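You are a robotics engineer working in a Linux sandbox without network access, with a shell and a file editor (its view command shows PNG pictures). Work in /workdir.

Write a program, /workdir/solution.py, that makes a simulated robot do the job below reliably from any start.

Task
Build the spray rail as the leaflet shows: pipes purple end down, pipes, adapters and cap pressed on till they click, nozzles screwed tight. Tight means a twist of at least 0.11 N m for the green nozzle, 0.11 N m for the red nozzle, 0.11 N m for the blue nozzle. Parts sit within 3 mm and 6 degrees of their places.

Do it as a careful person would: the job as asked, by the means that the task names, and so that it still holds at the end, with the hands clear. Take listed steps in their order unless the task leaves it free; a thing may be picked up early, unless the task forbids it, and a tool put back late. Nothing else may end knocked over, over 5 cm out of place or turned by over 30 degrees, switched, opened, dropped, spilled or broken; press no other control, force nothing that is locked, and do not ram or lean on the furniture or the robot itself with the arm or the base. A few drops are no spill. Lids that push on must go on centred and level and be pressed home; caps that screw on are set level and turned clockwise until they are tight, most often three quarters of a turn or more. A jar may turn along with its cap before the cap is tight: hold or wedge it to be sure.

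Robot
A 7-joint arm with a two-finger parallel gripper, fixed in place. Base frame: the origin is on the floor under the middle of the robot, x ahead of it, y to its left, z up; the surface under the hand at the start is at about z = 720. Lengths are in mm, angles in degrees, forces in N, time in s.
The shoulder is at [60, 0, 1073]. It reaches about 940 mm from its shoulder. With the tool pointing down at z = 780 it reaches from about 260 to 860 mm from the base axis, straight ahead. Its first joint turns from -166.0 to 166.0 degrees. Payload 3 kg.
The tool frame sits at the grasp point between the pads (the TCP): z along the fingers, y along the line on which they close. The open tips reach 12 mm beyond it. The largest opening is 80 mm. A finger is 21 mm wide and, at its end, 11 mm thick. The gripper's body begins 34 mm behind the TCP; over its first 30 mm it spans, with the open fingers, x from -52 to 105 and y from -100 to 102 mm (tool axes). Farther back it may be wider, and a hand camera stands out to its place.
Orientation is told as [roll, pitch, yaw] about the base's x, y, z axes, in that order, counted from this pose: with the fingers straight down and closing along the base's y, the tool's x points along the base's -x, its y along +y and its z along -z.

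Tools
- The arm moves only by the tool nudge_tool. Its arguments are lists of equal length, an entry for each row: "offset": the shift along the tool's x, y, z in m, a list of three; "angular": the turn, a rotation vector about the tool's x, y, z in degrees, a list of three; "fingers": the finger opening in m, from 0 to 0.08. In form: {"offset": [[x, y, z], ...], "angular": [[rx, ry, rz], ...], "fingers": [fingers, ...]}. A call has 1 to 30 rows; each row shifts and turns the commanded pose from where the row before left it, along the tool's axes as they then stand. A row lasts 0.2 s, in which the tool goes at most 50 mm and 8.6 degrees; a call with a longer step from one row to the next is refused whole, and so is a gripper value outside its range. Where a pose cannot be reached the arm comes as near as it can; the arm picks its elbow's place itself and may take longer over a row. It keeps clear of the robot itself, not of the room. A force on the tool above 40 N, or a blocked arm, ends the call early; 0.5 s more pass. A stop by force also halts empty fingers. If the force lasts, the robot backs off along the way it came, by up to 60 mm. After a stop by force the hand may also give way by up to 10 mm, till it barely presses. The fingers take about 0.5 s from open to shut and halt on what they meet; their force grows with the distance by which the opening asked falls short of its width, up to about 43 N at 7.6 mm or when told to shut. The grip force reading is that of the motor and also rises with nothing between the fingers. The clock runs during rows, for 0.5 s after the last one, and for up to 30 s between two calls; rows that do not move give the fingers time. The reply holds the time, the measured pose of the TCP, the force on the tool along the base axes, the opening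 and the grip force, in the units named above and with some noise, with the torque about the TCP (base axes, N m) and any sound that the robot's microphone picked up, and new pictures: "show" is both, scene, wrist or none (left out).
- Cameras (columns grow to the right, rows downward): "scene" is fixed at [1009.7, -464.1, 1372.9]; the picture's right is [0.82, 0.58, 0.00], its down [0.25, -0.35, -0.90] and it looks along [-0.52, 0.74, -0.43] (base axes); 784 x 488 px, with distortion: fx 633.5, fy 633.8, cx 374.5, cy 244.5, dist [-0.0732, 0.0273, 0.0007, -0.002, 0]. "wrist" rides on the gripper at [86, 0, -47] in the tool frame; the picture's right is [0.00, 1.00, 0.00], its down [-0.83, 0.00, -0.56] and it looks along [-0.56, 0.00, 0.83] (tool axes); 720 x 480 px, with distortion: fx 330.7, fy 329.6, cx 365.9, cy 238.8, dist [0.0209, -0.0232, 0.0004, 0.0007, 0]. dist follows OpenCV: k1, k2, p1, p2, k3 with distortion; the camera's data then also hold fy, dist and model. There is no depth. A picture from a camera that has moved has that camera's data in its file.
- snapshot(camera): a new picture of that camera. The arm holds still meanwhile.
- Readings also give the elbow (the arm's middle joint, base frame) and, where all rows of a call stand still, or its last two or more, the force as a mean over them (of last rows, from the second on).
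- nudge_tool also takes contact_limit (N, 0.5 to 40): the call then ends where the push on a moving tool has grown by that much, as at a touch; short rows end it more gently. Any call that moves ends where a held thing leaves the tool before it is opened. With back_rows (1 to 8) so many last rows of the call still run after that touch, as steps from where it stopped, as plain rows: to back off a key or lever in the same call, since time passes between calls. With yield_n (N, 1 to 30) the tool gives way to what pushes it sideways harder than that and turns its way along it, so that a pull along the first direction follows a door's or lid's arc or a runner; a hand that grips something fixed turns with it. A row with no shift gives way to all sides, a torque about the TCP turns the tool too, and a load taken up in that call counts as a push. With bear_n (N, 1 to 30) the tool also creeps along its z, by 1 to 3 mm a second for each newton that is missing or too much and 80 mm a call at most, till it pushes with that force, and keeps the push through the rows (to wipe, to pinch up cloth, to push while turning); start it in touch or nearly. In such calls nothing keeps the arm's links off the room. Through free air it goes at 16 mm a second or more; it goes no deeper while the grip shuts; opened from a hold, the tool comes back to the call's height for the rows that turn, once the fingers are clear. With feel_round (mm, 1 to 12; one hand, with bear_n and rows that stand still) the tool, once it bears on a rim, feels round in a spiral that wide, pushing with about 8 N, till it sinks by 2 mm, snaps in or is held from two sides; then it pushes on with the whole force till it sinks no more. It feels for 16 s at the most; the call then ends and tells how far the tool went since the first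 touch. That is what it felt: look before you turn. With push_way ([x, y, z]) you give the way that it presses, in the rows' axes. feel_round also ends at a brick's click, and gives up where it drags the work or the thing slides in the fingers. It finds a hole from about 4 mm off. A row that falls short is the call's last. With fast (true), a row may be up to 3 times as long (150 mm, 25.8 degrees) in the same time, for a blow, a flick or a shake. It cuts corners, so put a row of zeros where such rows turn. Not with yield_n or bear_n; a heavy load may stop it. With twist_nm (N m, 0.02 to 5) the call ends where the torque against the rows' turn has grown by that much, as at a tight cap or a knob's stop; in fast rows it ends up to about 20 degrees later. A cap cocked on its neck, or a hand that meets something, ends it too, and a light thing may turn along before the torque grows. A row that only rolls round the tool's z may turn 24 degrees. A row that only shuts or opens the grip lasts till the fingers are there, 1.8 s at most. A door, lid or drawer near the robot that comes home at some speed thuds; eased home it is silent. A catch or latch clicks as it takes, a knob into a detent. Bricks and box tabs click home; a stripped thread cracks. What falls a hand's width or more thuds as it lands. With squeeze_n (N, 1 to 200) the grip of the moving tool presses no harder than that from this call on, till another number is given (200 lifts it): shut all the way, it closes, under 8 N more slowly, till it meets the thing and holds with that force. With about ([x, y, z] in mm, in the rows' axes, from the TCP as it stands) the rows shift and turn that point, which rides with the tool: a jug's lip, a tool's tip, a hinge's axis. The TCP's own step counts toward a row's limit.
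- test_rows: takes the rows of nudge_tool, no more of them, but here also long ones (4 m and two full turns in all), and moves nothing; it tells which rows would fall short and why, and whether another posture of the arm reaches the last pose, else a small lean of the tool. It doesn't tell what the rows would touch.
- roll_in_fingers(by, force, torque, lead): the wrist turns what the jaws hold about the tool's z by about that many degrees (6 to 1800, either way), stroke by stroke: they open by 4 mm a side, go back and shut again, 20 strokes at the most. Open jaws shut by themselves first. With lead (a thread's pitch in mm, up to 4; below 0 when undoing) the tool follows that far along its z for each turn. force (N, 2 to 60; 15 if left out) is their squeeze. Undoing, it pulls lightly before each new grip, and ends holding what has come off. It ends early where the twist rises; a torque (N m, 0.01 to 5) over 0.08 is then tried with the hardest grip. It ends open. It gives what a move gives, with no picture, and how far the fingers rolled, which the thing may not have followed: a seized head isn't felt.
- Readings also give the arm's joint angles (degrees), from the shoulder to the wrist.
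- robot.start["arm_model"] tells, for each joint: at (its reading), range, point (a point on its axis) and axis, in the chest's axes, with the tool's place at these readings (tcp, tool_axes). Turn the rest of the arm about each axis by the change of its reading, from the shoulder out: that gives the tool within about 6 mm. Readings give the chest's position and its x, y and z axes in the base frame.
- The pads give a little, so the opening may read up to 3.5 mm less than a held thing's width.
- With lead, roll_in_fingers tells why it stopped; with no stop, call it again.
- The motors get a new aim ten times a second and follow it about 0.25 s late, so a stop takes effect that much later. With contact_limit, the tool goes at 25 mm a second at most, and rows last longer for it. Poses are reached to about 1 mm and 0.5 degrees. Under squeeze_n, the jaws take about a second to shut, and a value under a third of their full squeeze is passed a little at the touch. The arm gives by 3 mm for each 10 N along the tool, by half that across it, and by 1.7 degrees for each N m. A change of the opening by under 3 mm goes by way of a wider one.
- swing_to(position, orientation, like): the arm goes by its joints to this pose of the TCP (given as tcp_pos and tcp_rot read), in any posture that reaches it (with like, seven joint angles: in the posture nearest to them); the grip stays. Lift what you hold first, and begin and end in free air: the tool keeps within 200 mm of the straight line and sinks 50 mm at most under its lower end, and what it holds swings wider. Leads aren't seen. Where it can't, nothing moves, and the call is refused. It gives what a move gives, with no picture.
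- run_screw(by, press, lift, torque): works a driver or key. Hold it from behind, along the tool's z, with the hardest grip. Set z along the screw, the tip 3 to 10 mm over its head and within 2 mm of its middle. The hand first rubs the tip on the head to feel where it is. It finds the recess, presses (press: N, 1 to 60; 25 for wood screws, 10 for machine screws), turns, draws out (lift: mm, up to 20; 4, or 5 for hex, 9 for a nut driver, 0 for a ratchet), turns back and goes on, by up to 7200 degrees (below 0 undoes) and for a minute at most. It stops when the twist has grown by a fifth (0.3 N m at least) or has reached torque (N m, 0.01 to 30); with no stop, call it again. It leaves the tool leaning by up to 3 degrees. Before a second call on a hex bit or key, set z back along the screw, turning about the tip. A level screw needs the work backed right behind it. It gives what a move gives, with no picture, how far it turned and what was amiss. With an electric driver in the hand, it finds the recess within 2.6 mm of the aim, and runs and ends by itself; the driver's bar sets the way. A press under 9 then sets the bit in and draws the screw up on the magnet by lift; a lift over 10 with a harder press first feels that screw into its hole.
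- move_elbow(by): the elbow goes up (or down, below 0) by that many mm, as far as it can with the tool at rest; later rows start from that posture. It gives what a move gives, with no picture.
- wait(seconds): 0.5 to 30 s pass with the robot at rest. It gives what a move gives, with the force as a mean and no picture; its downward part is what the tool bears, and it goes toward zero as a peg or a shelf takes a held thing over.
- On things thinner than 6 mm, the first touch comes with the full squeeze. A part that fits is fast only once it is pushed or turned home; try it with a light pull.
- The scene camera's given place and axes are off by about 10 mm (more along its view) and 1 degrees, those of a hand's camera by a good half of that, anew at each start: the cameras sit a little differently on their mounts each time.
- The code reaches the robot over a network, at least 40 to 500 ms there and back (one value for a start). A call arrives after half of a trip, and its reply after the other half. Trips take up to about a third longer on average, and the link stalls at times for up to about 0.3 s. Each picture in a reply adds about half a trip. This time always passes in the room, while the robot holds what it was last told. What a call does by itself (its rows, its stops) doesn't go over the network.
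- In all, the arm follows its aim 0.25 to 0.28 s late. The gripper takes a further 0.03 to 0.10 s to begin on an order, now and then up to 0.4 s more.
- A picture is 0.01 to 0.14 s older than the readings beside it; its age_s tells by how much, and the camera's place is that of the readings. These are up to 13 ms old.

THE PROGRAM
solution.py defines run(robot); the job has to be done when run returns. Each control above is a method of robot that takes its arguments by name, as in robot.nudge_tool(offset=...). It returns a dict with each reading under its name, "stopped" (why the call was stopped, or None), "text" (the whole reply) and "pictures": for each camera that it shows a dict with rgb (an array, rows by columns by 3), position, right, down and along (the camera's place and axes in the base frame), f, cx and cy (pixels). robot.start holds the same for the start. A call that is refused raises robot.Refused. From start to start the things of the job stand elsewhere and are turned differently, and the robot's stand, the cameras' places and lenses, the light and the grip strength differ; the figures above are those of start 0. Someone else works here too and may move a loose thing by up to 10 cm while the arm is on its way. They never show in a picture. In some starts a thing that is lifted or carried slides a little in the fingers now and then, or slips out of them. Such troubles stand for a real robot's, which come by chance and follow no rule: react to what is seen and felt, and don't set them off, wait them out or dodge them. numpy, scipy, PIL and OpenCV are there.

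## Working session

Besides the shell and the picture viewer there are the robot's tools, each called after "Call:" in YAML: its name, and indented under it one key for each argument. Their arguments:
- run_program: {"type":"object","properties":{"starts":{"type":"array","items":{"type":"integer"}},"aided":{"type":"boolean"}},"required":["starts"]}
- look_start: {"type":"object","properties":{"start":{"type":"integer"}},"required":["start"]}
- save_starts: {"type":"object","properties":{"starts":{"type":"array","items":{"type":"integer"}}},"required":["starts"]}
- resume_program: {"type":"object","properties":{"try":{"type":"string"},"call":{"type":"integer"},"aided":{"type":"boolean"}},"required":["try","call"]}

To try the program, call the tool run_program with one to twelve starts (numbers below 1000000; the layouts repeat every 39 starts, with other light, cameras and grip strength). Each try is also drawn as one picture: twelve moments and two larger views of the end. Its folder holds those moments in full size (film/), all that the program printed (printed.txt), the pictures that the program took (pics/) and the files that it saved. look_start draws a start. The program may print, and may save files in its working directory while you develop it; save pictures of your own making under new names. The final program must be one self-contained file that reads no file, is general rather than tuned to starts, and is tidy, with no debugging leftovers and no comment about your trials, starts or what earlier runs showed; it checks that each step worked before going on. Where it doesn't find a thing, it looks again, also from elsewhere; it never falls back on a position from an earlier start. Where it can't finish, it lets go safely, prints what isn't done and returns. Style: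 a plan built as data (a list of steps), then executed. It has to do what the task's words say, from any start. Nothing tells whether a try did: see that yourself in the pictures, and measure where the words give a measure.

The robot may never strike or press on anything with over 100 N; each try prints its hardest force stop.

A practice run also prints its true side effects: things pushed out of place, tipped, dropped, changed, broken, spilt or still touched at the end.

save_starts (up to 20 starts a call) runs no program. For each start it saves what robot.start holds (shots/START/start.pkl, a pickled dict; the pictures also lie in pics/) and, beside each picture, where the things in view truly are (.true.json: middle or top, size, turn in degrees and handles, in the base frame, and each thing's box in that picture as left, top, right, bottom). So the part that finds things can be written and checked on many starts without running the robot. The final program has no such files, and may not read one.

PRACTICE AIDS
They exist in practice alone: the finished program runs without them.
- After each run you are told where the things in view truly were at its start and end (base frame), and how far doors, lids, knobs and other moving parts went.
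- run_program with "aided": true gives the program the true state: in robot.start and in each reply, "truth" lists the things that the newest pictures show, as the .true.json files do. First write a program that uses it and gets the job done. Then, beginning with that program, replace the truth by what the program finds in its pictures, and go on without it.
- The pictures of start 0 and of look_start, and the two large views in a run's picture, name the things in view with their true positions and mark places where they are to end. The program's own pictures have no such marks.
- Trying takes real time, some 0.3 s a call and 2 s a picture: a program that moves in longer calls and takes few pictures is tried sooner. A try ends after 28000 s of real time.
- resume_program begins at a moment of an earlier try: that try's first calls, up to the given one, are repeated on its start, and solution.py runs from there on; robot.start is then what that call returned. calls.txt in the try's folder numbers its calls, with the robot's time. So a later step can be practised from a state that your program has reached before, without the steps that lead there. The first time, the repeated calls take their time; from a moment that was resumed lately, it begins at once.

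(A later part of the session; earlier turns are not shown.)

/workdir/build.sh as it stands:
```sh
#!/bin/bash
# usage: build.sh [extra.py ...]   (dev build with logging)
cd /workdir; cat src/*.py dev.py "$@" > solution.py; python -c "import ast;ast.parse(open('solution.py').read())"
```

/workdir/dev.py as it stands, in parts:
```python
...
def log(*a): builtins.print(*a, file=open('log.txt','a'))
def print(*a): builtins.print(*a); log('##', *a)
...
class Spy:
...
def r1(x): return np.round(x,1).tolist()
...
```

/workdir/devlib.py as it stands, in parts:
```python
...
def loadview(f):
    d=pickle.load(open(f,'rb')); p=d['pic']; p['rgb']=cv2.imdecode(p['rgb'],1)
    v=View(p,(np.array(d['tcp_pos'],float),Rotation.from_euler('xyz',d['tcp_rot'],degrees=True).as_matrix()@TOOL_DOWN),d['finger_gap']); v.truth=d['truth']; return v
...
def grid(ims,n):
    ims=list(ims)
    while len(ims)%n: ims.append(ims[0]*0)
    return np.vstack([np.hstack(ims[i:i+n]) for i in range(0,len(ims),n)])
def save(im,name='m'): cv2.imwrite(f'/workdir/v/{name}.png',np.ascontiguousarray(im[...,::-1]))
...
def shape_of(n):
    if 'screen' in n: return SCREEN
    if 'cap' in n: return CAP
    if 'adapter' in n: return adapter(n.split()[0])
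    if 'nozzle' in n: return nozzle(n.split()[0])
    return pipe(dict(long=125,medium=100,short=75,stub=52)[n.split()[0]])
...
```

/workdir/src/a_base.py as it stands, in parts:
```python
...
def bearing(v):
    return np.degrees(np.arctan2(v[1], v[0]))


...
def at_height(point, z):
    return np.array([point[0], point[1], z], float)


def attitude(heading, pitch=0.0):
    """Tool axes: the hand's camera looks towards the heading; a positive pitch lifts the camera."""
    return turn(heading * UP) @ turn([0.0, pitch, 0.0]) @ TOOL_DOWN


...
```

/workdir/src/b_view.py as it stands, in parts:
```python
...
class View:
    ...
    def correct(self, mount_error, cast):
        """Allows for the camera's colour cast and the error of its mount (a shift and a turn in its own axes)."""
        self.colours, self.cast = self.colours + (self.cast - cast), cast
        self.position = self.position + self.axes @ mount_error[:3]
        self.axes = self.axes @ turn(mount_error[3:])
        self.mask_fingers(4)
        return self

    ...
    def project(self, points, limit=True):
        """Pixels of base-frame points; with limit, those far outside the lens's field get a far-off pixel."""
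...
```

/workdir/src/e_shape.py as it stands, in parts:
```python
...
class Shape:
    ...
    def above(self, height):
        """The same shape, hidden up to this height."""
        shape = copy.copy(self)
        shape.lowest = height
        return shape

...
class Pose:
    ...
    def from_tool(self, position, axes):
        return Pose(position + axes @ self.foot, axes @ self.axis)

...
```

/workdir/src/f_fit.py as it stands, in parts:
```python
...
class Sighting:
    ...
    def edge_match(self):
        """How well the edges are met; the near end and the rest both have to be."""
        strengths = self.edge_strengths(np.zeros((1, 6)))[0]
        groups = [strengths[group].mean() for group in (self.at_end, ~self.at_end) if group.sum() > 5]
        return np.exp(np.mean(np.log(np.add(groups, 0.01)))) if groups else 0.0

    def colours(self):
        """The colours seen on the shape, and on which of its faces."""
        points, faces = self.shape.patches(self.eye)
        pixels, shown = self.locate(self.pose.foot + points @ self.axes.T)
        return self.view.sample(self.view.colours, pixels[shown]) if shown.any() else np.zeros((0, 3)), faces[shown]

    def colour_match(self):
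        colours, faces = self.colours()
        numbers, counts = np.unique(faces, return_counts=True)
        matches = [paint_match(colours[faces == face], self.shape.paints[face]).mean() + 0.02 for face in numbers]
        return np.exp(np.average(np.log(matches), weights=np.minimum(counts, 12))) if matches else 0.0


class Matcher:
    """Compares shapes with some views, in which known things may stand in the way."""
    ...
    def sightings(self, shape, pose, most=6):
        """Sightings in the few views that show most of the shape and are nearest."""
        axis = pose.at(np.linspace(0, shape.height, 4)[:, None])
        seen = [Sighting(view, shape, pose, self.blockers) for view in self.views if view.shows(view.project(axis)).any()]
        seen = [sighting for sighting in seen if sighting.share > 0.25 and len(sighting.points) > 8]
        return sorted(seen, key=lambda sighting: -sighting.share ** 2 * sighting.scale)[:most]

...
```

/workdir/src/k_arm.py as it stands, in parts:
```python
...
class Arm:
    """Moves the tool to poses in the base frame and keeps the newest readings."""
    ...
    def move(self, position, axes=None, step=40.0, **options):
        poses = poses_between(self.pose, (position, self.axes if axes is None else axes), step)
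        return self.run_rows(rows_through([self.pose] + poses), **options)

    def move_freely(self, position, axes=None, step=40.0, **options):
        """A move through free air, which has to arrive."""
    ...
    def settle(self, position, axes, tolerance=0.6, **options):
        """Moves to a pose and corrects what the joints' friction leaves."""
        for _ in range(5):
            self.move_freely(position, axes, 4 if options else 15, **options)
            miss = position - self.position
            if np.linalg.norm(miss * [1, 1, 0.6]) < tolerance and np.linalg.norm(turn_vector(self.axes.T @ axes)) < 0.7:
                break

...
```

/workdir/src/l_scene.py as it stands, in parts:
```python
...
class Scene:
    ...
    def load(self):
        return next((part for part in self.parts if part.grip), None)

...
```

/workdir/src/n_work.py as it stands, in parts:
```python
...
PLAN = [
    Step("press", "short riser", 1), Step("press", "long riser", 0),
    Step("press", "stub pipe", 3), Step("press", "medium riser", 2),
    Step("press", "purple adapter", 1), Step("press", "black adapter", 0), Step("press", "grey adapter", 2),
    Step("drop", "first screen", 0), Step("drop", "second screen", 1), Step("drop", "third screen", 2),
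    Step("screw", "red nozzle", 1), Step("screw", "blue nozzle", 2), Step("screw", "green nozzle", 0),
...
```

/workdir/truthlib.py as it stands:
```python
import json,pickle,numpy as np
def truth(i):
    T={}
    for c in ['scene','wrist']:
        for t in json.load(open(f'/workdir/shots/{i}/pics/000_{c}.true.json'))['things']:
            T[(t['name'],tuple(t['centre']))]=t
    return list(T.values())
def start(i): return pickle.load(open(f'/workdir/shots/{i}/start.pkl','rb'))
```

```bash
cd /workdir
L=runs/015_start0/log.txt; grep -v "^c" $L | grep -v snap | cut -c1-220 | head -60; grep -n "PLAN medium" $L | head -2
```

```text
   SEARCH cpu 32 missing []
       long riser [338.6, 846.5, 792.5] tilt 0 light -0.56
       medium riser [425.9, 672.1, 770.0] tilt 0 light -0.90
       short riser [97.2, 756.3, 757.5] tilt 0 light -0.64
       stub pipe [327.4, 365.9, 746.0] tilt 0 light -0.64
       purple adapter [414.5, 418.8, 740.8] tilt 0 light -0.79
       black adapter [514.6, 608.5, 740.8] tilt 0 light -1.30
       grey adapter [306.8, 536.3, 740.8] tilt 0 light -0.64
       flush cap [478.3, 389.1, 733.5] tilt 0 light -0.22
       red nozzle [443.2, 292.0, 731.8] tilt 0 light -1.12
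       green nozzle [655.5, 259.4, 731.8] tilt 0 light -1.21
       blue nozzle [358.1, 565.5, 731.8] tilt 0 light -1.02
       first screen [364.0, 450.2, 733.0] tilt 0 light -0.64
       second screen [655.8, 457.7, 733.0] tilt 0 light -0.58
       third screen [740.4, 476.0, 733.0] tilt 0 light -0.57
   BENCH [448.8, 562.0, 793.0] -45.0 [[-556.0, 596.0], [-292.0, 428.0]] [[353.4, 657.5], [417.0, 593.9], [480.6, 530.2], [544.2, 466.5]] [-4.36 -0.85 -2.23  0.24 -0.15  0.46]
   PLAN short riser cpu 0.4 cost 5.4 grip [0.0, 0.0, 64.0] slant 0 easing 0 pick h130 lean 0 open 43 place h100 lean 0 open 43
   CHECK True pip 0.57
   CHECK True pip 0.56
   GRIP short riser [0.9, 0.0, 64.0] [-0.7, -0.0, -100.0] TRUE [97.0, 757.0, 757.0] tilt 0 err [0.4, 0.0, 0.5]
   HELD short riser [0.5, 0.0, 64.7] [-1.0, 0.0, -100.0] pip 0.19 pip 0.19 pip 0.20 TRUE [417.0, 595.0, 872.0] tilt 0 err [-0.1, 0.5, -0.7]
   MATE [417.1, 594.1, 778.0] moved [0.2, 0.3] soc 0.34
   ABOVE short riser -0.3 pip 0.57 TRUE [417.0, 594.0, 816.0] tilt 0 err [0.1, 0.1, -0.5]
   PLAN long riser cpu 0.3 None
   PLAN long riser cpu 0.8 cost 62.9 grip [-73.3, 0.0, 87.3] slant 40 easing 0 pick h250 lean 40 open 43 place h130 lean 40 open 43
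   CHECK True pip 0.51
   CHECK True pip 0.48
   GRIP long riser [-73.5, 0.0, 87.2] [64.4, 0.0, -76.5] TRUE [339.0, 847.0, 792.0] tilt 0 err [-0.7, -0.4, 0.5]
   HELD long riser [-77.7, -0.0, 94.1] [64.0, 0.0, -76.8] pip 0.26 pip 0.34 pip 0.34 TRUE [127.0, 573.0, 814.0] tilt 1 err [0.1, -0.5, 1.3]
   CHECK True pip 0.46 ada 0.32 noz 0.50 scr 0.52
   PLAN long riser cpu 0.4 cost 0.0 grip [0.0, 0.0, 114.0] slant 0 easing 0 pick h130 lean 0 open 43 place h110 lean 0 open 43
   CHECK True pip 0.50
   CHECK True pip 0.47
   GRIP long riser [-0.5, 0.0, 113.7] [-0.2, 0.0, -100.0] TRUE [125.0, 570.0, 782.0] tilt 0 err [0.1, -0.1, 0.5]
   HELD long riser [-0.7, -0.0, 113.0] [0.4, 0.0, -100.0] pip 0.22 pip 0.18 pip 0.19 TRUE [349.0, 656.0, 900.0] tilt 0 err [0.1, 0.1, 0.4]
   MATE [353.5, 658.4, 778.0] moved [0.2, 0.8] soc 0.35
   ABOVE long riser -0.3 pip 0.62 TRUE [353.0, 658.0, 841.0] tilt 0 err [0.5, 0.4, -0.5]
   PLAN stub pipe cpu 0.5 cost 4.6 grip [0.0, 0.0, 41.0] slant 0 easing 0 pick h100 lean 0 open 43 place h90 lean 0 open 43
   CHECK True pip 0.62 ada 0.43 ada 0.40 cap 0.42 scr 0.48
   CHECK True pip 0.53 ada 0.42 ada 0.40 cap 0.39
   GRIP stub pipe [-0.8, 0.0, 40.7] [0.2, -0.0, -100.0] TRUE [328.0, 366.0, 746.0] tilt 0 err [-0.2, 0.3, 0.0]
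   HELD stub pipe [-1.9, -0.0, 41.5] [-0.1, 0.0, -100.0] pip 0.34 pip 0.34 pip 0.34 TRUE [545.0, 468.0, 861.0] tilt 0 err [-0.5, 0.9, -1.3]
   MATE [544.4, 467.1, 778.0] moved [0.3, 0.6] soc 0.36
   ABOVE stub pipe -0.5 pip 0.58 TRUE [544.0, 467.0, 804.0] tilt 0 err [0.4, 0.1, 0.0]
   PLAN medium riser cpu 0.6 cost 4.0 grip [0.0, 0.0, 89.0] slant 0 easing 0 pick h50 lean 0 open 43 place h100 lean 0 open 43
   CHECK True pip 0.50 ada 0.39
   CHECK True pip 0.41 ada 0.23
## medium riser: the arm was stopped on its way (stopped in row 6: the force on the tool changed by as much as was asked; the commanded pose now lies on the row's line, as far along as the tool got)
   PLAN medium riser cpu 0.5 cost 3.8 grip [0.0, 0.0, 89.0] slant 0 easing 0 pick h50 lean 0 open 43 place h100 lean 0 open 43
   CHECK True pip 0.47 ada 0.41
   CHECK True pip 0.41 ada 0.24
## medium riser: the arm was stopped on its way (stopped in row 6: the force on the tool changed by as much as was asked; the commanded pose now lies on the row's line, as far along as the tool got)
   PLAN medium riser cpu 0.6 cost 3.9 grip [0.0, 0.0, 89.0] slant 0 easing 0 pick h50 lean 0 open 43 place h100 lean 0 open 43
   CHECK True pip 0.46 ada 0.41
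   CHECK True pip 0.41 ada 0.20
## medium riser: the arm was stopped on its way (stopped in row 6: the force on the tool changed by as much as was asked; the commanded pose now lies on the row's line, as far along as the tool got)
   PLAN medium riser cpu 0.6 cost 3.9 grip [0.0, 0.0, 89.0] slant 0 easing 0 pick h50 lean 0 open 43 place h100 lean 0 open 43
   CHECK True pip 0.48 ada 0.39
   CHECK True pip 0.42 ada 0.23
## medium riser: the arm was stopped on its way (stopped in row 5: the force on the tool changed by as much as was asked; the commanded pose now lies on the row's line, as far along as the tool got)
194:   PLAN medium riser cpu 0.6 cost 4.0 grip [0.0, 0.0, 89.0] slant 0 easing 0 pick h50 lean 0 open 43 place h100 lean 0 open 43
207:   PLAN medium riser cpu 0.5 cost 3.8 grip [0.0, 0.0, 89.0] slant 0 easing 0 pick h50 lean 0 open 43 place h100 lean 0 open 43
```

```bash
cd /workdir; L=runs/015_start0/log.txt; awk '/PLAN short/,/PLAN long/' $L | cut -c1-200;  awk '/PLAN medium/{n++} n==1' $L | cut -c1-200
```

```text
   PLAN short riser cpu 0.4 cost 5.4 grip [0.0, 0.0, 64.0] slant 0 easing 0 pick h130 lean 0 open 43 place h100 lean 0 open 43
c36 t95.7 move_freely<go_over<take [97.6, 755.2, 892.2] [-0.1, 0.2, 130.2] F [-0.2, -0.6, 0.2] Mz 0.03 gap 80.1 
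c37 t97.0 picture<look<check [97.2, 755.0, 893.0] [-0.1, 0.1, 130.0] F [0.4, -0.4, -1.1] Mz -0.04 gap 80.1 
   snap 12
   CHECK True pip 0.57
c39 t99.4 move_freely<settle<take [94.9, 756.7, 839.4] [-0.1, 0.1, 130.0] F [-0.5, 0.3, -0.2] Mz 0.03 gap 43.0 
c40 t100.4 move_freely<settle<take [98.2, 756.7, 838.9] [0.5, 0.0, 130.0] F [0.5, 0.0, -0.3] Mz 0.01 gap 43.0 
c41 t101.7 picture<look<check [98.2, 757.2, 839.3] [0.4, 0.0, 130.0] F [-0.4, 0.3, -0.9] Mz -0.01 gap 43.0 
   snap 13
   CHECK True pip 0.56
c43 t105.0 move_freely<settle<take [97.0, 756.2, 805.3] [-0.1, 0.1, 130.0] F [0.3, -0.2, -1.3] Mz -0.01 gap 43.0 
c44 t107.0 move_freely<settle<take [97.4, 757.3, 783.9] [-0.1, -0.4, 130.0] F [-0.8, 0.3, -0.3] Mz -0.02 gap 43.0 
c45 t108.4 set_fingers<shut_on<take [97.1, 757.3, 784.0] [-0.1, -0.4, 130.0] F [0.3, -0.2, 0.3] Mz 0.02 gap 25.6 
   GRIP short riser [0.9, 0.0, 64.0] [-0.7, -0.0, -100.0] TRUE [97.0, 757.0, 757.0] tilt 0 err [0.4, 0.0, 0.5]
c46 t110.3 lift<fetch<offer [97.5, 756.3, 810.2] [-0.1, -0.4, 130.0] F [0.8, 0.5, -0.2] Mz 0.01 gap 25.6 
c47 t112.5 move_freely<go_over<go_to [96.2, 757.3, 949.6] [-0.1, -0.4, 130.0] F [0.0, -1.1, -0.7] Mz 0.0 gap 25.6 
c48 t115.5 move_freely<go_over<go_to [417.6, 592.3, 953.0] [0.0, -0.4, 100.2] F [0.4, -0.7, 0.2] Mz -0.03 gap 25.4 
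c49 t117.0 move_freely<go_to<hover [416.8, 595.6, 898.5] [0.0, -0.3, 99.7] F [-0.4, 0.1, -0.1] Mz 0.01 gap 25.4 
c50 t118.3 picture<look<hover [416.9, 595.5, 898.5] [0.0, -0.3, 99.7] F [0.4, 0.5, -1.0] Mz 0.02 gap 25.4 
   snap 14
   HELD short riser [0.5, 0.0, 64.7] [-1.0, 0.0, -100.0] pip 0.19 pip 0.19 pip 0.20 TRUE [417.0, 595.0, 872.0] tilt 0 err [-0.1, 0.5, -0.7]
   MATE [417.1, 594.1, 778.0] moved [0.2, 0.3] soc 0.34
c52 t120.7 move_freely<settle<offer [416.6, 593.4, 873.7] [0.3, -0.6, 100.2] F [-0.3, -0.1, -0.5] Mz -0.02 gap 25.4 
c53 t121.7 move_freely<settle<offer [417.1, 593.1, 865.2] [-0.4, -0.4, 99.6] F [0.4, 0.1, 0.0] Mz -0.04 gap 25.4 
c54 t122.7 move_freely<settle<offer [418.1, 594.6, 864.2] [0.3, -0.6, 100.2] F [0.1, -1.5, 0.0] Mz 0.01 gap 25.4 
c55 t123.7 move_freely<settle<offer [417.8, 594.5, 865.3] [-0.2, -0.9, 100.2] F [0.9, -1.4, -0.6] Mz 0.02 gap 25.4 
c56 t124.9 move_freely<settle<offer [416.7, 594.6, 863.9] [0.1, -0.2, 99.6] F [0.1, -0.3, -1.0] Mz -0.02 gap 25.4 
c57 t125.9 move_freely<settle<offer [417.2, 593.8, 864.8] [-0.2, -0.9, 100.2] F [-0.3, 0.6, -0.3] Mz 0.01 gap 25.4 
c58 t127.8 offer<press<execute [417.3, 594.5, 859.9] [-0.1, -0.8, 100.2] F [-1.2, -1.0, 0.5] Mz -0.01 gap 25.4 ["stopped in row 6: the force on the tool changed by as much as was asked; the commanded 
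c59 t131.4 bear<offer<press [417.1, 594.7, 842.1] [-0.4, -0.9, 100.3] F [-0.3, 0.8, 0.5] Mz 0.04 gap 25.4 ['the tool went since the first touch: [-0.1, -0.1, -17.8]', 'heard: snap', 'stopped in row 3:
c60 t133.8 bear<ease_off<offer [417.1, 594.7, 842.1] [-0.3, -0.9, 100.3] F [-0.3, -0.8, 2.7] Mz -0.02 gap 25.4 
c61 t136.5 bear<press<execute [417.1, 594.8, 842.1] [-0.3, -0.8, 100.4] F [-3.6, -7.5, 20.8] Mz 0.06 gap 25.4 
c62 t138.9 bear<ease_off<press [417.1, 594.8, 842.2] [-0.3, -0.8, 100.4] F [0.6, 0.3, 3.1] Mz 0.04 gap 25.4 
c63 t140.3 set_fingers<let_go<press [416.9, 594.7, 841.4] [-0.3, -0.8, 100.4] F [0.0, -0.4, 0.8] Mz 0.0 gap 43.1 
c64 t142.2 move_freely<let_go<press [418.6, 595.9, 894.8] [-0.3, -0.8, 100.4] F [0.1, 0.7, -0.8] Mz 0.01 gap 43.1 
c65 t143.6 picture<look<seen_above_seat [418.5, 595.9, 894.6] [-0.3, -0.8, 100.4] F [-0.4, 0.2, -0.3] Mz 0.0 gap 43.1 
   snap 15
   ABOVE short riser -0.3 pip 0.57 TRUE [417.0, 594.0, 816.0] tilt 0 err [0.1, 0.1, -0.5]
   PLAN long riser cpu 0.3 None
   PLAN medium riser cpu 0.6 cost 4.0 grip [0.0, 0.0, 89.0] slant 0 easing 0 pick h50 lean 0 open 43 place h100 lean 0 open 43
c161 t293.3 move_freely<go_over<take [423.3, 671.3, 917.5] [-0.2, 0.1, 50.0] F [1.1, -0.4, -0.7] Mz 0.0 gap 43.4 
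c162 t294.6 picture<look<check [423.0, 671.5, 918.0] [-0.2, 0.0, 50.0] F [0.2, 0.3, 0.1] Mz 0.04 gap 43.4 
   snap 28
   CHECK True pip 0.50 ada 0.39
c164 t297.0 move_freely<settle<take [426.4, 672.8, 863.5] [0.3, 0.0, 50.0] F [-0.7, 0.4, 0.8] Mz -0.03 gap 43.4 
c165 t298.3 picture<look<check [426.4, 672.9, 863.7] [0.3, 0.0, 50.0] F [-0.2, 0.0, 0.0] Mz 0.0 gap 43.4 
   snap 29
   CHECK True pip 0.41 ada 0.23
c167 t301.0 move_freely<settle<take [428.3, 673.2, 849.0] [0.5, 0.2, 49.8] F [-0.6, 0.2, -0.2] Mz -0.04 gap 43.4 ["stopped in row 6: the force on the tool changed by as much as was asked; the commande
## medium riser: the arm was stopped on its way (stopped in row 6: the force on the tool changed by as much as was asked; the commanded pose now lies on the row's line, as far along as the tool got)
c168 t302.4 set_fingers<recover<execute [427.5, 672.7, 849.4] [0.1, 0.5, 49.8] F [2.1, 1.0, 0.6] Mz -0.03 gap 55.4 
c169 t304.6 recover<execute<run [425.7, 671.7, 909.9] [0.0, 0.2, 49.9] F [-0.2, 0.2, 0.2] Mz 0.0 gap 55.4 
```

```bash
cd /workdir; ls runs/015_start0/film; python - <<'E'
import cv2,glob,numpy as np
a=cv2.imread('start0/pics/000_scene.png') ; print(a.shape)
fs=sorted(glob.glob('runs/015_start0/film/*'))
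ims=[cv2.imread(f) for f in fs]; print([i.shape for i in ims][:3])
E
```

```text
00_0s.png
01_17s.png
02_45s.png
03_62s.png
04_105s.png
05_126s.png
06_161s.png
07_191s.png
08_229s.png
09_269s.png
10_338s.png
11_376s.png
(488, 784, 3)
[(400, 640, 3), (400, 640, 3), (400, 640, 3)]
```

View /workdir/runs/015_start0/film.png

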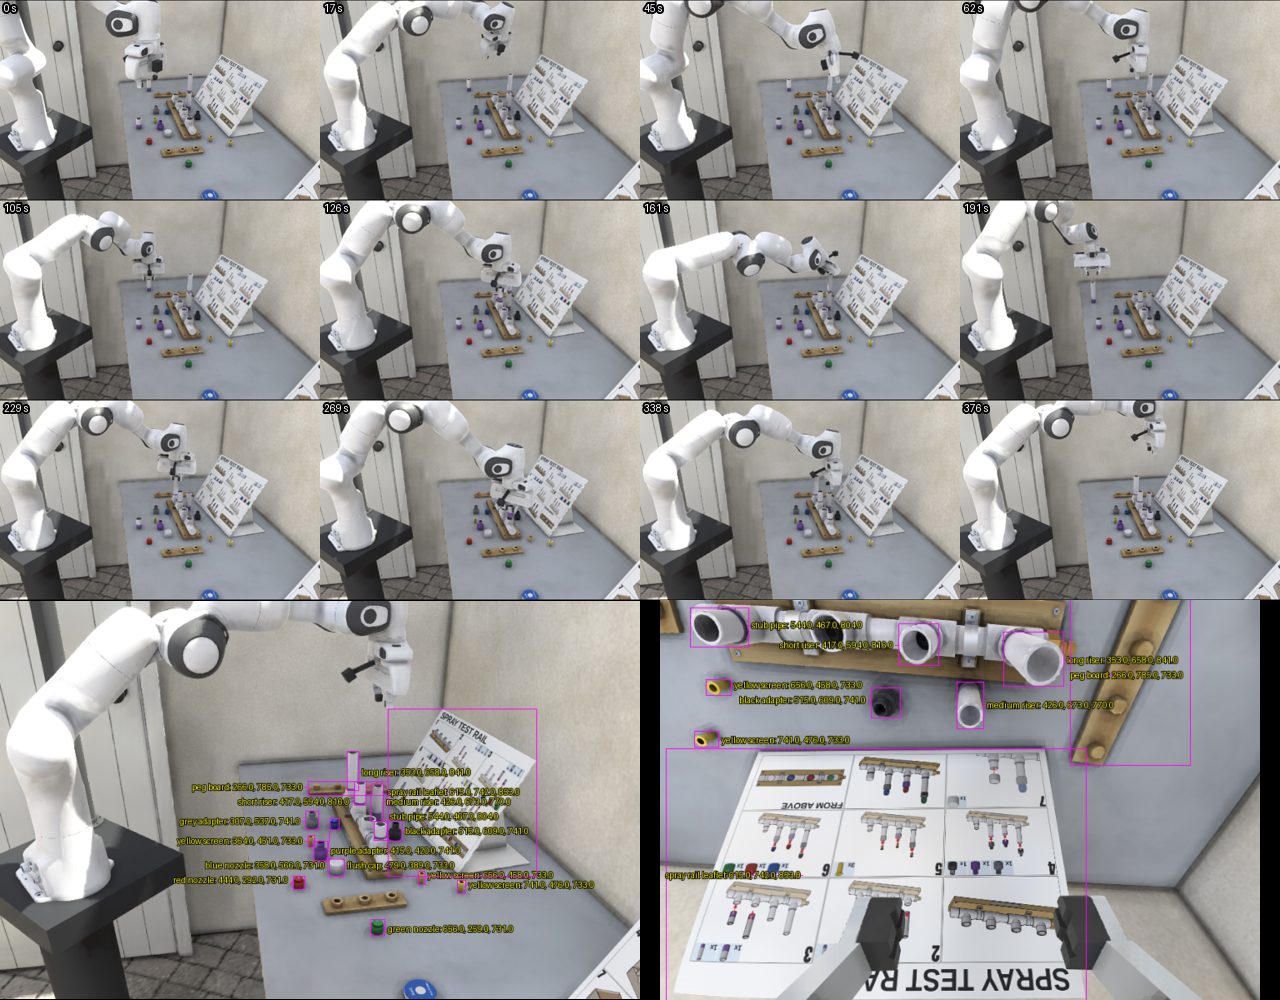

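```bash
cd /workdir; rm -f v/m.png; python - <<'E'
import cv2,numpy as np
def crop(f,cx,cy,h=60):
    im=cv2.imread('runs/015_start0/film/'+f); return cv2.resize(im[max(cy-h,0):max(cy-h,0)+2*h,cx-h:cx+h],(420,420),interpolation=cv2.INTER_CUBIC)
ims=[crop('06_161s.png',370,130),crop('08_229s.png',355,130),crop('09_269s.png',380,180),crop('10_338s.png',380,140),crop('02_45s.png',405,120),crop('05_126s.png',365,150)]
cv2.imwrite('v/m.png',np.vstack([np.hstack(ims[:3]),np.hstack(ims[3:])]))
E
ls runs/004_start0 runs/005_start0 runs/006_start0 | head -70
```

```text
runs/004_start0:
calls.txt
film
film.png
pics
printed.txt
snap01.pkl
snap02.pkl
snap03.pkl
snap04.pkl
snap05.pkl
snap06.pkl
solution.py

runs/005_start0:
calls.txt
film
film.png
pics
printed.txt
snap01.pkl
snap02.pkl
snap03.pkl
snap04.pkl
snap05.pkl
snap06.pkl
snap07.pkl
snap08.pkl
snap09.pkl
snap10.pkl
snap11.pkl
snap12.pkl
solution.py

runs/006_start0:
calls.txt
film
film.png
pics
printed.txt
snap01.pkl
snap02.pkl
snap03.pkl
snap04.pkl
snap05.pkl
snap06.pkl
snap07.pkl
snap08.pkl
snap09.pkl
snap10.pkl
solution.py
```

View /workdir/v/m.png

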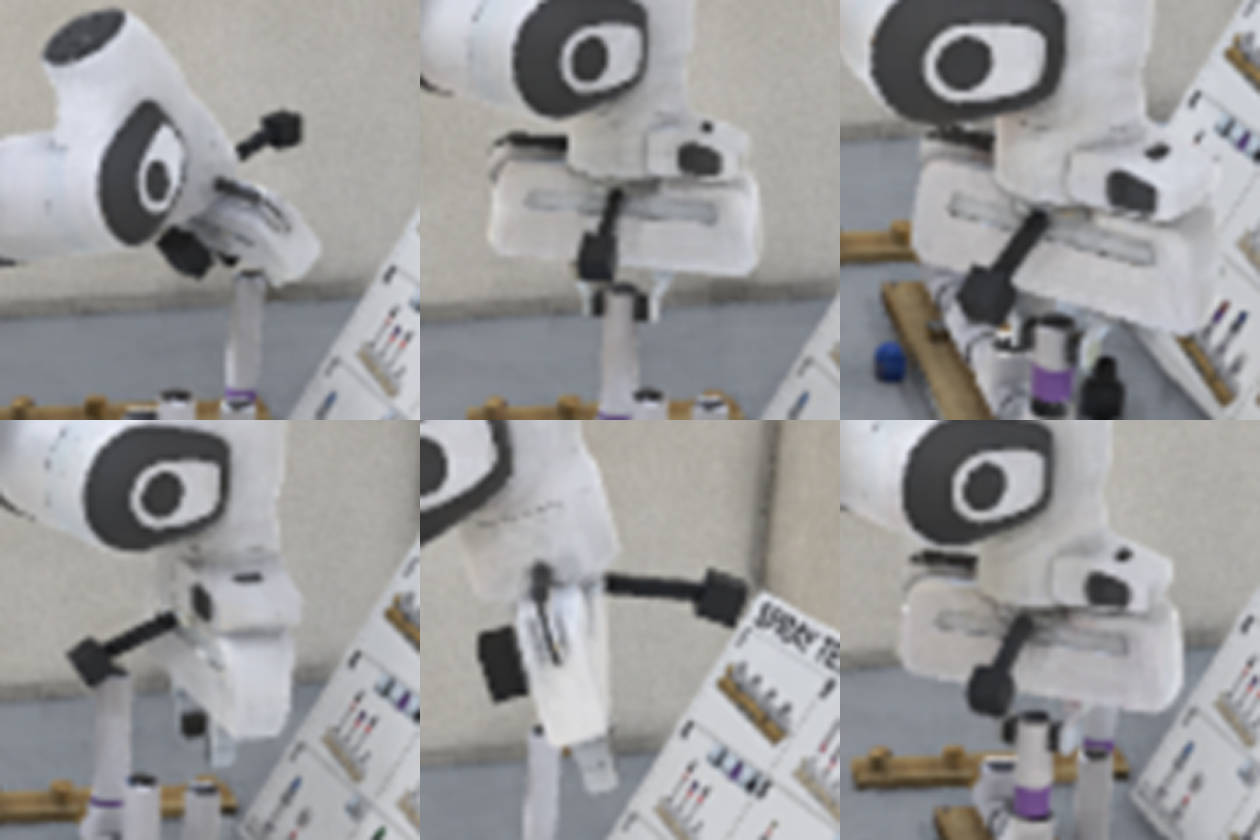

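```bash
cd /workdir; cat > x.py <<'E'
def run(robot):
    arm=Arm(Spy(robot)); arm.opening=30
    arm.move_freely(at_height(arm.position,960))
    P=np.array([353.5,657.8,903.0]); out=open('probe.txt','w')
    for x in (-75,-60,-45,45,60,80,100,125):
        for y in (-90,-60,-45,-30,0,30,45,60,90):
            best=None
            for h in range(-35,250,5):
                A=attitude(h); p=P-A@np.array([x,y,0.0]); d=abs((bearing(p-P)-160+180)%360-180)
                if best is None or d<best[0]: best=(d,h,p,A)
            d,h,p,A=best
            arm.move_freely(at_height(p,935),A); arm.settle(at_height(p,880),A,1.0)
            ok=arm.move(at_height(p,824),A,step=3,contact_limit=2.5)
            q=(P-arm.position)@arm.axes
            builtins.print(x,y,h,'free' if ok else 'HIT',r1(q),r1(arm.force@arm.axes),file=out); out.flush()
            arm.move_freely(at_height(arm.position,935))
E
./build.sh x.py
```

```text
(no output)
```

Call:
resume_program:
  try: "015_start0"
  call: 161
  aided: true

```text
start 0: the program ran to its end; ended at 1005 s after 367 calls; force stops 0; side effects: none; picture: runs/016_start0/film.png
truly, at the start (base frame, mm): yellow screen middle [656.0, 458.0, 733.0], turned -30.0 degrees; yellow screen middle [364.0, 451.0, 733.0], turned 51.0 degrees; yellow screen middle [741.0, 476.0, 733.0], turned -130.0 degrees; long riser middle [339.0, 847.0, 792.0], turned -50.0 degrees; short riser middle [97.0, 757.0, 757.0], turned 99.0 degrees; medium riser middle [426.0, 673.0, 770.0], turned -76.0 degrees; stub pipe middle [328.0, 366.0, 746.0], turned -171.0 degrees; black adapter middle [515.0, 609.0, 741.0], turned -25.0 degrees; purple adapter middle [415.0, 420.0, 741.0], turned 105.0 degrees; grey adapter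 middle [307.0, 537.0, 741.0], turned 112.0 degrees; green nozzle middle [656.0, 259.0, 731.0], turned 88.0 degrees; red nozzle middle [444.0, 292.0, 731.0], turned 46.0 degrees; blue nozzle middle [358.0, 566.0, 731.0], turned 107.0 degrees; flush cap middle [479.0, 389.0, 733.0], turned -48.0 degrees; screen board middle [594.0, 318.0, 729.0], turned -45.0 degrees
truly, at the end (base frame, mm): yellow screen middle [656.0, 458.0, 733.0], turned -30.0 degrees; yellow screen middle [364.0, 451.0, 733.0], turned 51.0 degrees; yellow screen middle [741.0, 476.0, 733.0], turned -130.0 degrees; long riser middle [353.0, 658.0, 841.0], turned 171.0 degrees; short riser middle [417.0, 594.0, 816.0], turned 57.0 degrees; medium riser middle [426.0, 673.0, 770.0], turned -76.0 degrees; stub pipe middle [544.0, 467.0, 804.0], turned 167.0 degrees; black adapter middle [515.0, 609.0, 741.0], turned -25.0 degrees; purple adapter middle [415.0, 420.0, 741.0], turned 105.0 degrees; grey adapter middle [307.0, 537.0, 741.0], turned 112.0 degrees; green nozzle middle [656.0, 259.0, 731.0], turned 88.0 degrees; red nozzle middle [444.0, 292.0, 731.0], turned 46.0 degrees; blue nozzle middle [358.0, 566.0, 731.0], turned 107.0 degrees; flush cap middle [479.0, 389.0, 733.0], turned -48.0 degrees; peg board middle [266.0, 785.0, 733.0], turned -49.0 degrees; spray rail leaflet middle [615.0, 742.0, 853.0], turned -40.0 degrees
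```

```bash
cd /workdir; cat runs/016_start0/probe.txt
```

```text
-75 -90 30 free [-75.5, -88.6, -78.2] [0.4, -0.5, 0.7]
-75 -60 20 free [-74.7, -60.3, -79.7] [0.4, 0.4, -0.3]
-75 -45 10 free [-75.6, -44.0, -78.9] [0.5, 0.2, -0.3]
-75 -30 0 free [-72.3, -30.2, -78.9] [0.0, -0.4, 1.2]
-75 0 -20 free [-74.4, -0.3, -77.0] [-0.5, -0.1, -0.5]
-75 30 -35 free [-75.5, 31.4, -79.6] [-0.7, -0.8, -0.2]
-75 45 -35 free [-74.3, 45.0, -78.9] [-0.1, 0.2, -0.9]
-75 60 -35 free [-75.7, 59.0, -78.4] [0.5, 0.4, 0.2]
-75 90 -35 free [-74.7, 90.8, -79.2] [-1.0, -0.0, -0.4]
-60 -90 35 free [-60.4, -89.4, -78.9] [0.1, -0.1, 0.6]
-60 -60 25 HIT [-60.2, -59.3, -60.1] [-0.2, -0.7, -0.8]
-60 -45 15 HIT [-59.7, -44.1, -61.2] [0.8, -0.2, -0.3]
-60 -30 5 HIT [-60.3, -29.4, -72.2] [1.6, -1.0, -1.0]
-60 0 -20 HIT [-61.2, -0.5, -45.1] [1.2, -0.1, -0.7]
-60 30 -35 HIT [-59.7, 30.4, -58.2] [-0.9, -0.1, 0.2]
-60 45 -35 HIT [-60.9, 44.3, -52.1] [1.1, 0.2, -0.3]
-60 60 -35 HIT [-60.9, 60.7, -50.7] [0.6, 0.4, -0.0]
-60 90 245 HIT [-58.4, 90.3, -72.2] [0.2, 0.1, 0.5]
-45 -90 45 HIT [-45.1, -90.1, -56.1] [-0.1, 0.1, -0.8]
-45 -60 35 HIT [-44.4, -61.1, -41.3] [1.0, 0.2, -1.2]
-45 -45 25 HIT [-45.2, -46.4, -42.5] [0.8, 0.2, -1.8]
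-45 -30 15 HIT [-43.5, -30.8, -35.2] [0.9, 0.6, -0.7]
-45 0 -20 HIT [-46.0, -0.2, -44.8] [-1.0, -1.5, -0.4]
-45 30 -35 HIT [-44.9, 31.2, -38.0] [0.2, -0.5, -0.4]
-45 45 -35 HIT [-44.0, 45.2, -33.5] [-0.1, 0.3, -0.4]
-45 60 -35 HIT [-45.1, 60.6, -33.3] [-0.2, -0.1, -0.5]
-45 90 245 HIT [-46.0, 91.0, -46.5] [0.3, -0.6, -0.5]
45 -90 95 HIT [45.2, -90.4, -55.0] [-0.0, 1.3, 0.3]
45 -60 105 HIT [44.2, -60.0, -35.2] [-1.3, 0.4, -0.5]
45 -45 115 HIT [46.0, -45.4, -42.4] [-0.0, 0.1, -0.1]
45 -30 125 HIT [45.2, -30.2, -46.6] [-0.5, -0.2, -0.1]
45 0 160 HIT [44.7, 0.6, -58.5] [-1.2, -1.2, -1.3]
45 30 195 HIT [45.3, 29.2, -41.1] [-0.5, -0.2, -0.2]
45 45 205 HIT [45.6, 45.5, -35.9] [0.5, 0.8, -0.8]
45 60 215 HIT [45.7, 58.9, -35.1] [-1.2, -0.1, 0.3]
45 90 225 HIT [45.6, 91.2, -48.2] [0.6, -0.3, -0.3]
60 -90 105 free [60.7, -90.0, -78.0] [-0.8, 0.3, 0.0]
60 -60 115 HIT [61.6, -60.5, -63.2] [-0.7, -0.2, 0.4]
60 -45 125 HIT [60.4, -46.2, -61.2] [-1.0, -0.1, 0.2]
60 -30 135 HIT [61.4, -29.4, -76.5] [-0.1, 0.6, 0.8]
60 0 160 HIT [60.4, 0.7, -71.3] [-0.4, -0.5, -1.8]
60 30 185 HIT [61.5, 30.4, -65.2] [-0.4, -0.1, -0.7]
60 45 195 HIT [59.2, 44.9, -51.9] [0.2, -0.1, -0.0]
60 60 205 HIT [60.1, 60.9, -52.6] [-0.5, -0.3, 0.9]
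60 90 215 free [60.8, 89.2, -79.3] [0.1, -0.0, 1.0]
80 -90 110 free [78.7, -90.4, -77.7] [-0.2, 0.2, 0.1]
80 -60 125 free [79.5, -59.8, -80.5] [-0.3, 0.6, 0.7]
80 -45 130 free [80.4, -43.3, -79.6] [0.4, 0.6, 0.4]
80 -30 140 free [77.6, -30.0, -79.0] [0.1, -0.2, 0.4]
80 0 160 HIT [82.8, -2.3, -49.2] [-0.3, 0.1, -0.8]
80 30 180 free [80.3, 30.1, -77.7] [0.3, 0.2, 1.3]
80 45 190 free [79.9, 45.1, -77.7] [0.4, -0.3, -0.6]
80 60 195 free [81.0, 59.2, -80.7] [-0.6, -0.7, 0.3]
80 90 210 free [80.7, 91.1, -80.4] [0.3, -0.5, 0.2]
100 -90 120 free [100.5, -90.7, -80.6] [0.3, 0.2, -0.7]
100 -60 130 free [101.6, -60.6, -79.8] [-0.2, 0.6, -0.0]
100 -45 135 free [100.7, -45.5, -79.5] [-0.1, 0.0, -0.3]
100 -30 145 free [102.0, -31.2, -79.0] [0.5, -0.7, -0.2]
100 0 160 HIT [99.3, -0.1, -48.8] [-0.1, 0.5, -0.1]
100 30 175 free [99.6, 32.4, -78.5] [0.5, 0.8, 0.4]
100 45 185 free [98.7, 45.0, -78.8] [-0.7, 0.8, 0.7]
100 60 190 free [100.4, 59.6, -78.1] [0.0, -0.6, -0.8]
100 90 200 free [100.5, 89.0, -78.3] [0.4, -0.3, -0.5]
125 -90 125 free [126.0, -91.7, -77.5] [0.6, 0.4, 0.6]
125 -60 135 free [126.3, -59.3, -79.3] [1.1, 1.3, 0.0]
125 -45 140 free [124.0, -44.7, -79.4] [-0.2, -0.4, -0.0]
125 -30 145 free [124.8, -28.5, -77.7] [-0.0, -0.4, -0.4]
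125 0 160 free [125.0, 2.9, -76.6] [0.3, -0.5, 0.2]
125 30 175 free [123.9, 29.6, -77.6] [-0.0, -0.2, -0.4]
125 45 180 free [124.9, 44.6, -78.9] [0.1, 0.5, -0.0]
125 60 185 free [124.4, 59.8, -79.3] [-0.3, -0.5, -0.3]
125 90 195 free [126.2, 90.2, -79.0] [-0.7, -0.3, -0.3]
```

```bash
cd /workdir; cat > x.py <<'E'
def run(robot):
    arm=Arm(Spy(robot)); arm.opening=20
    arm.move_freely(at_height(arm.position,960))
    P=np.array([353.5,657.8,903.0]); out=open('probe.txt','w')
    def place(x,y,want=160):
        best=None
        for h in range(-45,255,5):
            A=attitude(h); p=P-A@np.array([x,y,0.0]); d=abs((bearing(p-P)-want+180)%360-180)
            if best is None or d<best[0]: best=(d,h,p,A)
        return best[1:]
    pts=[(x,s*y) for x in (0,20) for y in (58,75,90,105,115,125) for s in (-1,1)]+[(x,y) for x in (-30,30) for y in (-75,-55,-35,-15,0,15,35,55,75)]+[(60,0),(70,0),(90,0),(110,0),(117,0),(90,-24),(90,24),(-66,0),(-60,20),(-60,-20)]
    for x,y in pts:
        h,p,A=place(x,y)
        arm.move_freely(at_height(p,935),A); arm.settle(at_height(p,897),A,1.0)
        ok=arm.move(at_height(p,824),A,step=3,contact_limit=2.5)
        q=(P-arm.position)@arm.axes
        builtins.print('V',x,y,h,'free' if ok else 'HIT',r1(q),r1(arm.force@arm.axes),file=out); out.flush()
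        arm.move_freely(at_height(arm.position,935))
    for z in (778,):
      for x,y in [(s,y) for s in (-1,1) for y in (-80,-55,-28,0,28,55,80)]+[(0,-1),(0,1)]:
        far=(135*x,y) if x else (0,160*y); near=(45*x,y) if x else (0,100*y)
        h,p,A=place(*far,want=165)
        arm.move_freely(at_height(p,935),A); arm.settle(at_height(p,z),A,1.5,contact_limit=4)
        ok=arm.move(at_height(P-A@np.array([*near,0.0]),z),A,step=3,contact_limit=2.5)
        q=(P-arm.position)@arm.axes
        builtins.print('H',x,y,h,'free' if ok else 'HIT',r1(q),r1(arm.force@arm.axes),file=out); out.flush()
        arm.move_freely(at_height(p,z)); arm.move_freely(at_height(arm.position,935))
E
./build.sh x.py
```

```text
(no output)
```

Call:
resume_program:
  try: "015_start0"
  call: 161
  aided: true

```text
start 0: the program ran to its end; ended at 1195 s after 371 calls; force stops 0; side effects: none; picture: runs/017_start0/film.png
truly, at the start (base frame, mm): yellow screen middle [656.0, 458.0, 733.0], turned -30.0 degrees; yellow screen middle [364.0, 451.0, 733.0], turned 51.0 degrees; yellow screen middle [741.0, 476.0, 733.0], turned -130.0 degrees; long riser middle [339.0, 847.0, 792.0], turned -50.0 degrees; short riser middle [97.0, 757.0, 757.0], turned 99.0 degrees; medium riser middle [426.0, 673.0, 770.0], turned -76.0 degrees; stub pipe middle [328.0, 366.0, 746.0], turned -171.0 degrees; black adapter middle [515.0, 609.0, 741.0], turned -25.0 degrees; purple adapter middle [415.0, 420.0, 741.0], turned 105.0 degrees; grey adapter middle [307.0, 537.0, 741.0], turned 112.0 degrees; green nozzle middle [656.0, 259.0, 731.0], turned 88.0 degrees; red nozzle middle [444.0, 292.0, 731.0], turned 46.0 degrees; blue nozzle middle [358.0, 566.0, 731.0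], turned 107.0 degrees; flush cap middle [479.0, 389.0, 733.0], turned -48.0 degrees; screen board middle [594.0, 318.0, 729.0], turned -45.0 degrees
truly, at the end (base frame, mm): yellow screen middle [656.0, 458.0, 733.0], turned -30.0 degrees; yellow screen middle [364.0, 451.0, 733.0], turned 51.0 degrees; yellow screen middle [741.0, 476.0, 733.0], turned -130.0 degrees; long riser middle [353.0, 658.0, 841.0], turned 171.0 degrees; short riser middle [417.0, 594.0, 816.0], turned 57.0 degrees; medium riser middle [426.0, 673.0, 770.0], turned -76.0 degrees; stub pipe middle [544.0, 467.0, 804.0], turned 167.0 degrees; black adapter middle [515.0, 609.0, 741.0], turned -25.0 degrees; purple adapter middle [415.0, 420.0, 741.0], turned 105.0 degrees; grey adapter middle [307.0, 537.0, 741.0], turned 112.0 degrees; green nozzle middle [656.0, 259.0, 731.0], turned 88.0 degrees; red nozzle middle [444.0, 292.0, 731.0], turned 46.0 degrees; blue nozzle middle [358.0, 566.0, 731.0], turned 107.0 degrees; flush cap middle [479.0, 389.0, 733.0], turned -48.0 degrees; peg board middle [266.0, 785.0, 733.0], turned -49.0 degrees; spray rail leaflet middle [615.0, 742.0, 853.0], turned -40.0 degrees
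```

```bash
cd /workdir; cat runs/017_start0/probe.txt | cut -d'[' -f1,2
```

```text
V 0 -58 70 HIT [-0.0, -56.3, -30.9] 
V 0 58 250 HIT [-0.2, 58.2, -23.7] 
V 0 -75 70 HIT [-0.0, -75.3, -30.8] 
V 0 75 250 HIT [0.7, 75.1, -23.8] 
V 0 -90 70 HIT [1.1, -88.9, -34.1] 
V 0 90 250 HIT [1.1, 88.6, -27.0] 
V 0 -105 70 HIT [0.5, -105.1, -33.9] 
V 0 105 250 HIT [0.6, 104.9, -33.8] 
V 0 -115 70 HIT [-0.5, -115.0, -61.0] 
V 0 115 250 HIT [1.3, 115.4, -50.5] 
V 0 -125 70 free [-0.8, -124.7, -78.1] 
V 0 125 250 free [-0.4, 126.6, -78.5] 
V 20 -58 90 HIT [20.7, -60.2, -30.6] 
V 20 58 230 HIT [20.9, 57.8, -23.7] 
V 20 -75 85 HIT [20.2, -75.8, -32.7] 
V 20 75 235 HIT [19.6, 75.2, -25.7] 
V 20 -90 85 HIT [18.3, -90.1, -33.7] 
V 20 90 235 HIT [20.7, 90.5, -31.1] 
V 20 -105 80 HIT [19.7, -105.7, -33.8] 
V 20 105 240 HIT [19.4, 106.0, -33.4] 
V 20 -115 80 HIT [20.3, -116.4, -75.3] 
V 20 115 240 HIT [18.7, 115.2, -55.2] 
V 20 -125 80 free [19.4, -125.5, -76.5] 
V 20 125 240 free [21.1, 125.8, -77.6] 
V -30 -75 50 HIT [-28.3, -74.6, -34.0] 
V -30 -55 40 HIT [-29.3, -55.3, -33.0] 
V -30 -35 30 HIT [-31.9, -34.8, -33.9] 
V -30 -15 5 HIT [-29.3, -14.4, -34.1] 
V -30 0 -20 HIT [-31.7, -0.0, -33.9] 
V -30 15 -45 HIT [-29.5, 15.9, -33.8] 
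V -30 35 -45 HIT [-31.4, 34.7, -28.8] 
V -30 55 250 HIT [-28.8, 55.5, -25.5] 
V -30 75 250 HIT [-30.7, 73.1, -27.9] 
V 30 -75 90 HIT [29.6, -74.3, -33.7] 
V 30 -55 100 HIT [30.9, -56.2, -33.1] 
V 30 -35 110 HIT [29.5, -34.4, -33.7] 
V 30 -15 135 HIT [30.8, -15.4, -33.7] 
V 30 0 160 HIT [31.4, 0.0, -33.8] 
V 30 15 185 HIT [29.7, 15.3, -33.9] 
V 30 35 210 HIT [31.9, 36.1, -29.3] 
V 30 55 220 HIT [30.1, 54.4, -26.5] 
V 30 75 230 HIT [30.6, 74.0, -28.6] 
V 60 0 160 HIT [59.5, 0.2, -71.8] 
V 70 0 160 HIT [69.1, 0.9, -58.8] 
V 90 0 160 HIT [89.6, 1.0, -49.1] 
V 110 0 160 HIT [110.4, 0.3, -52.7] 
V 117 0 160 HIT [117.2, -0.6, -62.5] 
V 90 -24 145 HIT [90.2, -24.4, -50.8] 
V 90 24 175 free [89.8, 25.6, -79.3] 
V -66 0 -20 HIT [-64.7, 0.3, -46.2] 
V -60 20 -40 HIT [-60.1, 20.5, -44.8] 
V -60 -20 0 HIT [-61.1, -19.7, -44.9] 
H -1 -80 15 HIT [-60.6, -81.0, -124.6] 
H -1 -55 5 HIT [-66.1, -54.9, -125.3] 
H -1 -28 -5 HIT [-68.5, -28.6, -124.9] 
H -1 0 -15 HIT [-68.2, -1.1, -125.4] 
H -1 28 -25 HIT [-68.5, 26.7, -125.9] 
H -1 55 -35 HIT [-69.2, 53.6, -124.4] 
H -1 80 -45 HIT [-64.1, 79.0, -124.6] 
H 1 -80 135 HIT [61.9, -77.7, -124.7] 
H 1 -55 145 HIT [66.5, -53.8, -126.0] 
H 1 -28 155 HIT [101.8, -25.0, -124.6] 
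H 1 0 165 HIT [122.7, 1.6, -123.6] 
H 1 28 175 HIT [67.6, 27.9, -125.2] 
H 1 55 185 HIT [67.0, 55.7, -125.8] 
H 1 80 195 HIT [62.8, 80.7, -125.4] 
H 0 -1 75 HIT [0.8, -120.4, -125.3] 
H 0 1 250 HIT [-0.3, 123.7, -122.9] 
```

```bash
cd /workdir
cat >> devlib.py <<'E'

def runview(d,n):
    f=f'{d}/v{n:03d}.pkl'; D=pickle.load(open(f,'rb')); v=loadview(f)
    if D.get('cal'): v.correct(*D['cal'])
    v.state=D['state']; v.who=D['who']; return v
E
rm -f v/m.png; python - <<'E'
from devlib import *
d='runs/015_start0'; ims=[]
for n in range(12,28):
    v=runview(d,n)
    if 'hover' in v.who:
        name,(p,g,f)=[(k,s) for k,s in v.state.items() if s[1]][0]
        sh=shape_of(name); pose=Pose(*g).from_tool(*v.tool)
        m=Matcher([v]); s=m.sightings(sh,pose)[0]; c,f=s.colours()
        print(n,name,s.share,s.edge_match(),s.colour_match(),[(k,c[f==k].mean(0)) for k in np.unique(f)])
        im=v.rgb.copy()
        for q in v.project(s.points): cv2.circle(im,tuple(q.round().astype(int)),1,(0,255,0),-1)
        ims.append(im[100:,200:530])
save(grid(ims,4))
E
```

```text
14 short riser 0.7482517482517482 0.3775165339231473 0.5081610227089642 [(np.int64(1), array([-0.22, -0.51, -0.09], dtype=float32)), (np.int64(2), array([0.17, 0.15, 0.13], dtype=float32)), (np.int64(3), array([-0.08, -0.1 , -0.11], dtype=float32)), (np.int64(4), array([0.11, 0.08, 0.07], dtype=float32))]
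18 long riser 0.7338129496402878 0.20582765895007532 0.7182830462618245 [(np.int64(2), array([0.27, 0.25, 0.25], dtype=float32)), (np.int64(3), array([-0.16, -0.18, -0.2 ], dtype=float32)), (np.int64(4), array([-0.21, -0.23, -0.23], dtype=float32))]
22 long riser 0.8014184397163121 0.4474725514526925 0.5212966216354843 [(np.int64(1), array([-0.17, -0.43, -0.05], dtype=float32)), (np.int64(2), array([0.18, 0.16, 0.14], dtype=float32)), (np.int64(3), array([-0.11, -0.14, -0.18], dtype=float32)), (np.int64(4), array([0.17, 0.14, 0.12], dtype=float32))]
26 stub pipe 0.6470588235294118 0.46540184011574487 0.8325761548280186 [(np.int64(1), array([-0.18, -0.48, -0.05], dtype=float32)), (np.int64(2), array([0.2 , 0.16, 0.14], dtype=float32)), (np.int64(3), array([-0.11, -0.13, -0.16], dtype=float32)), (np.int64(4), array([-0.49, -0.52, -0.53], dtype=float32))]
```

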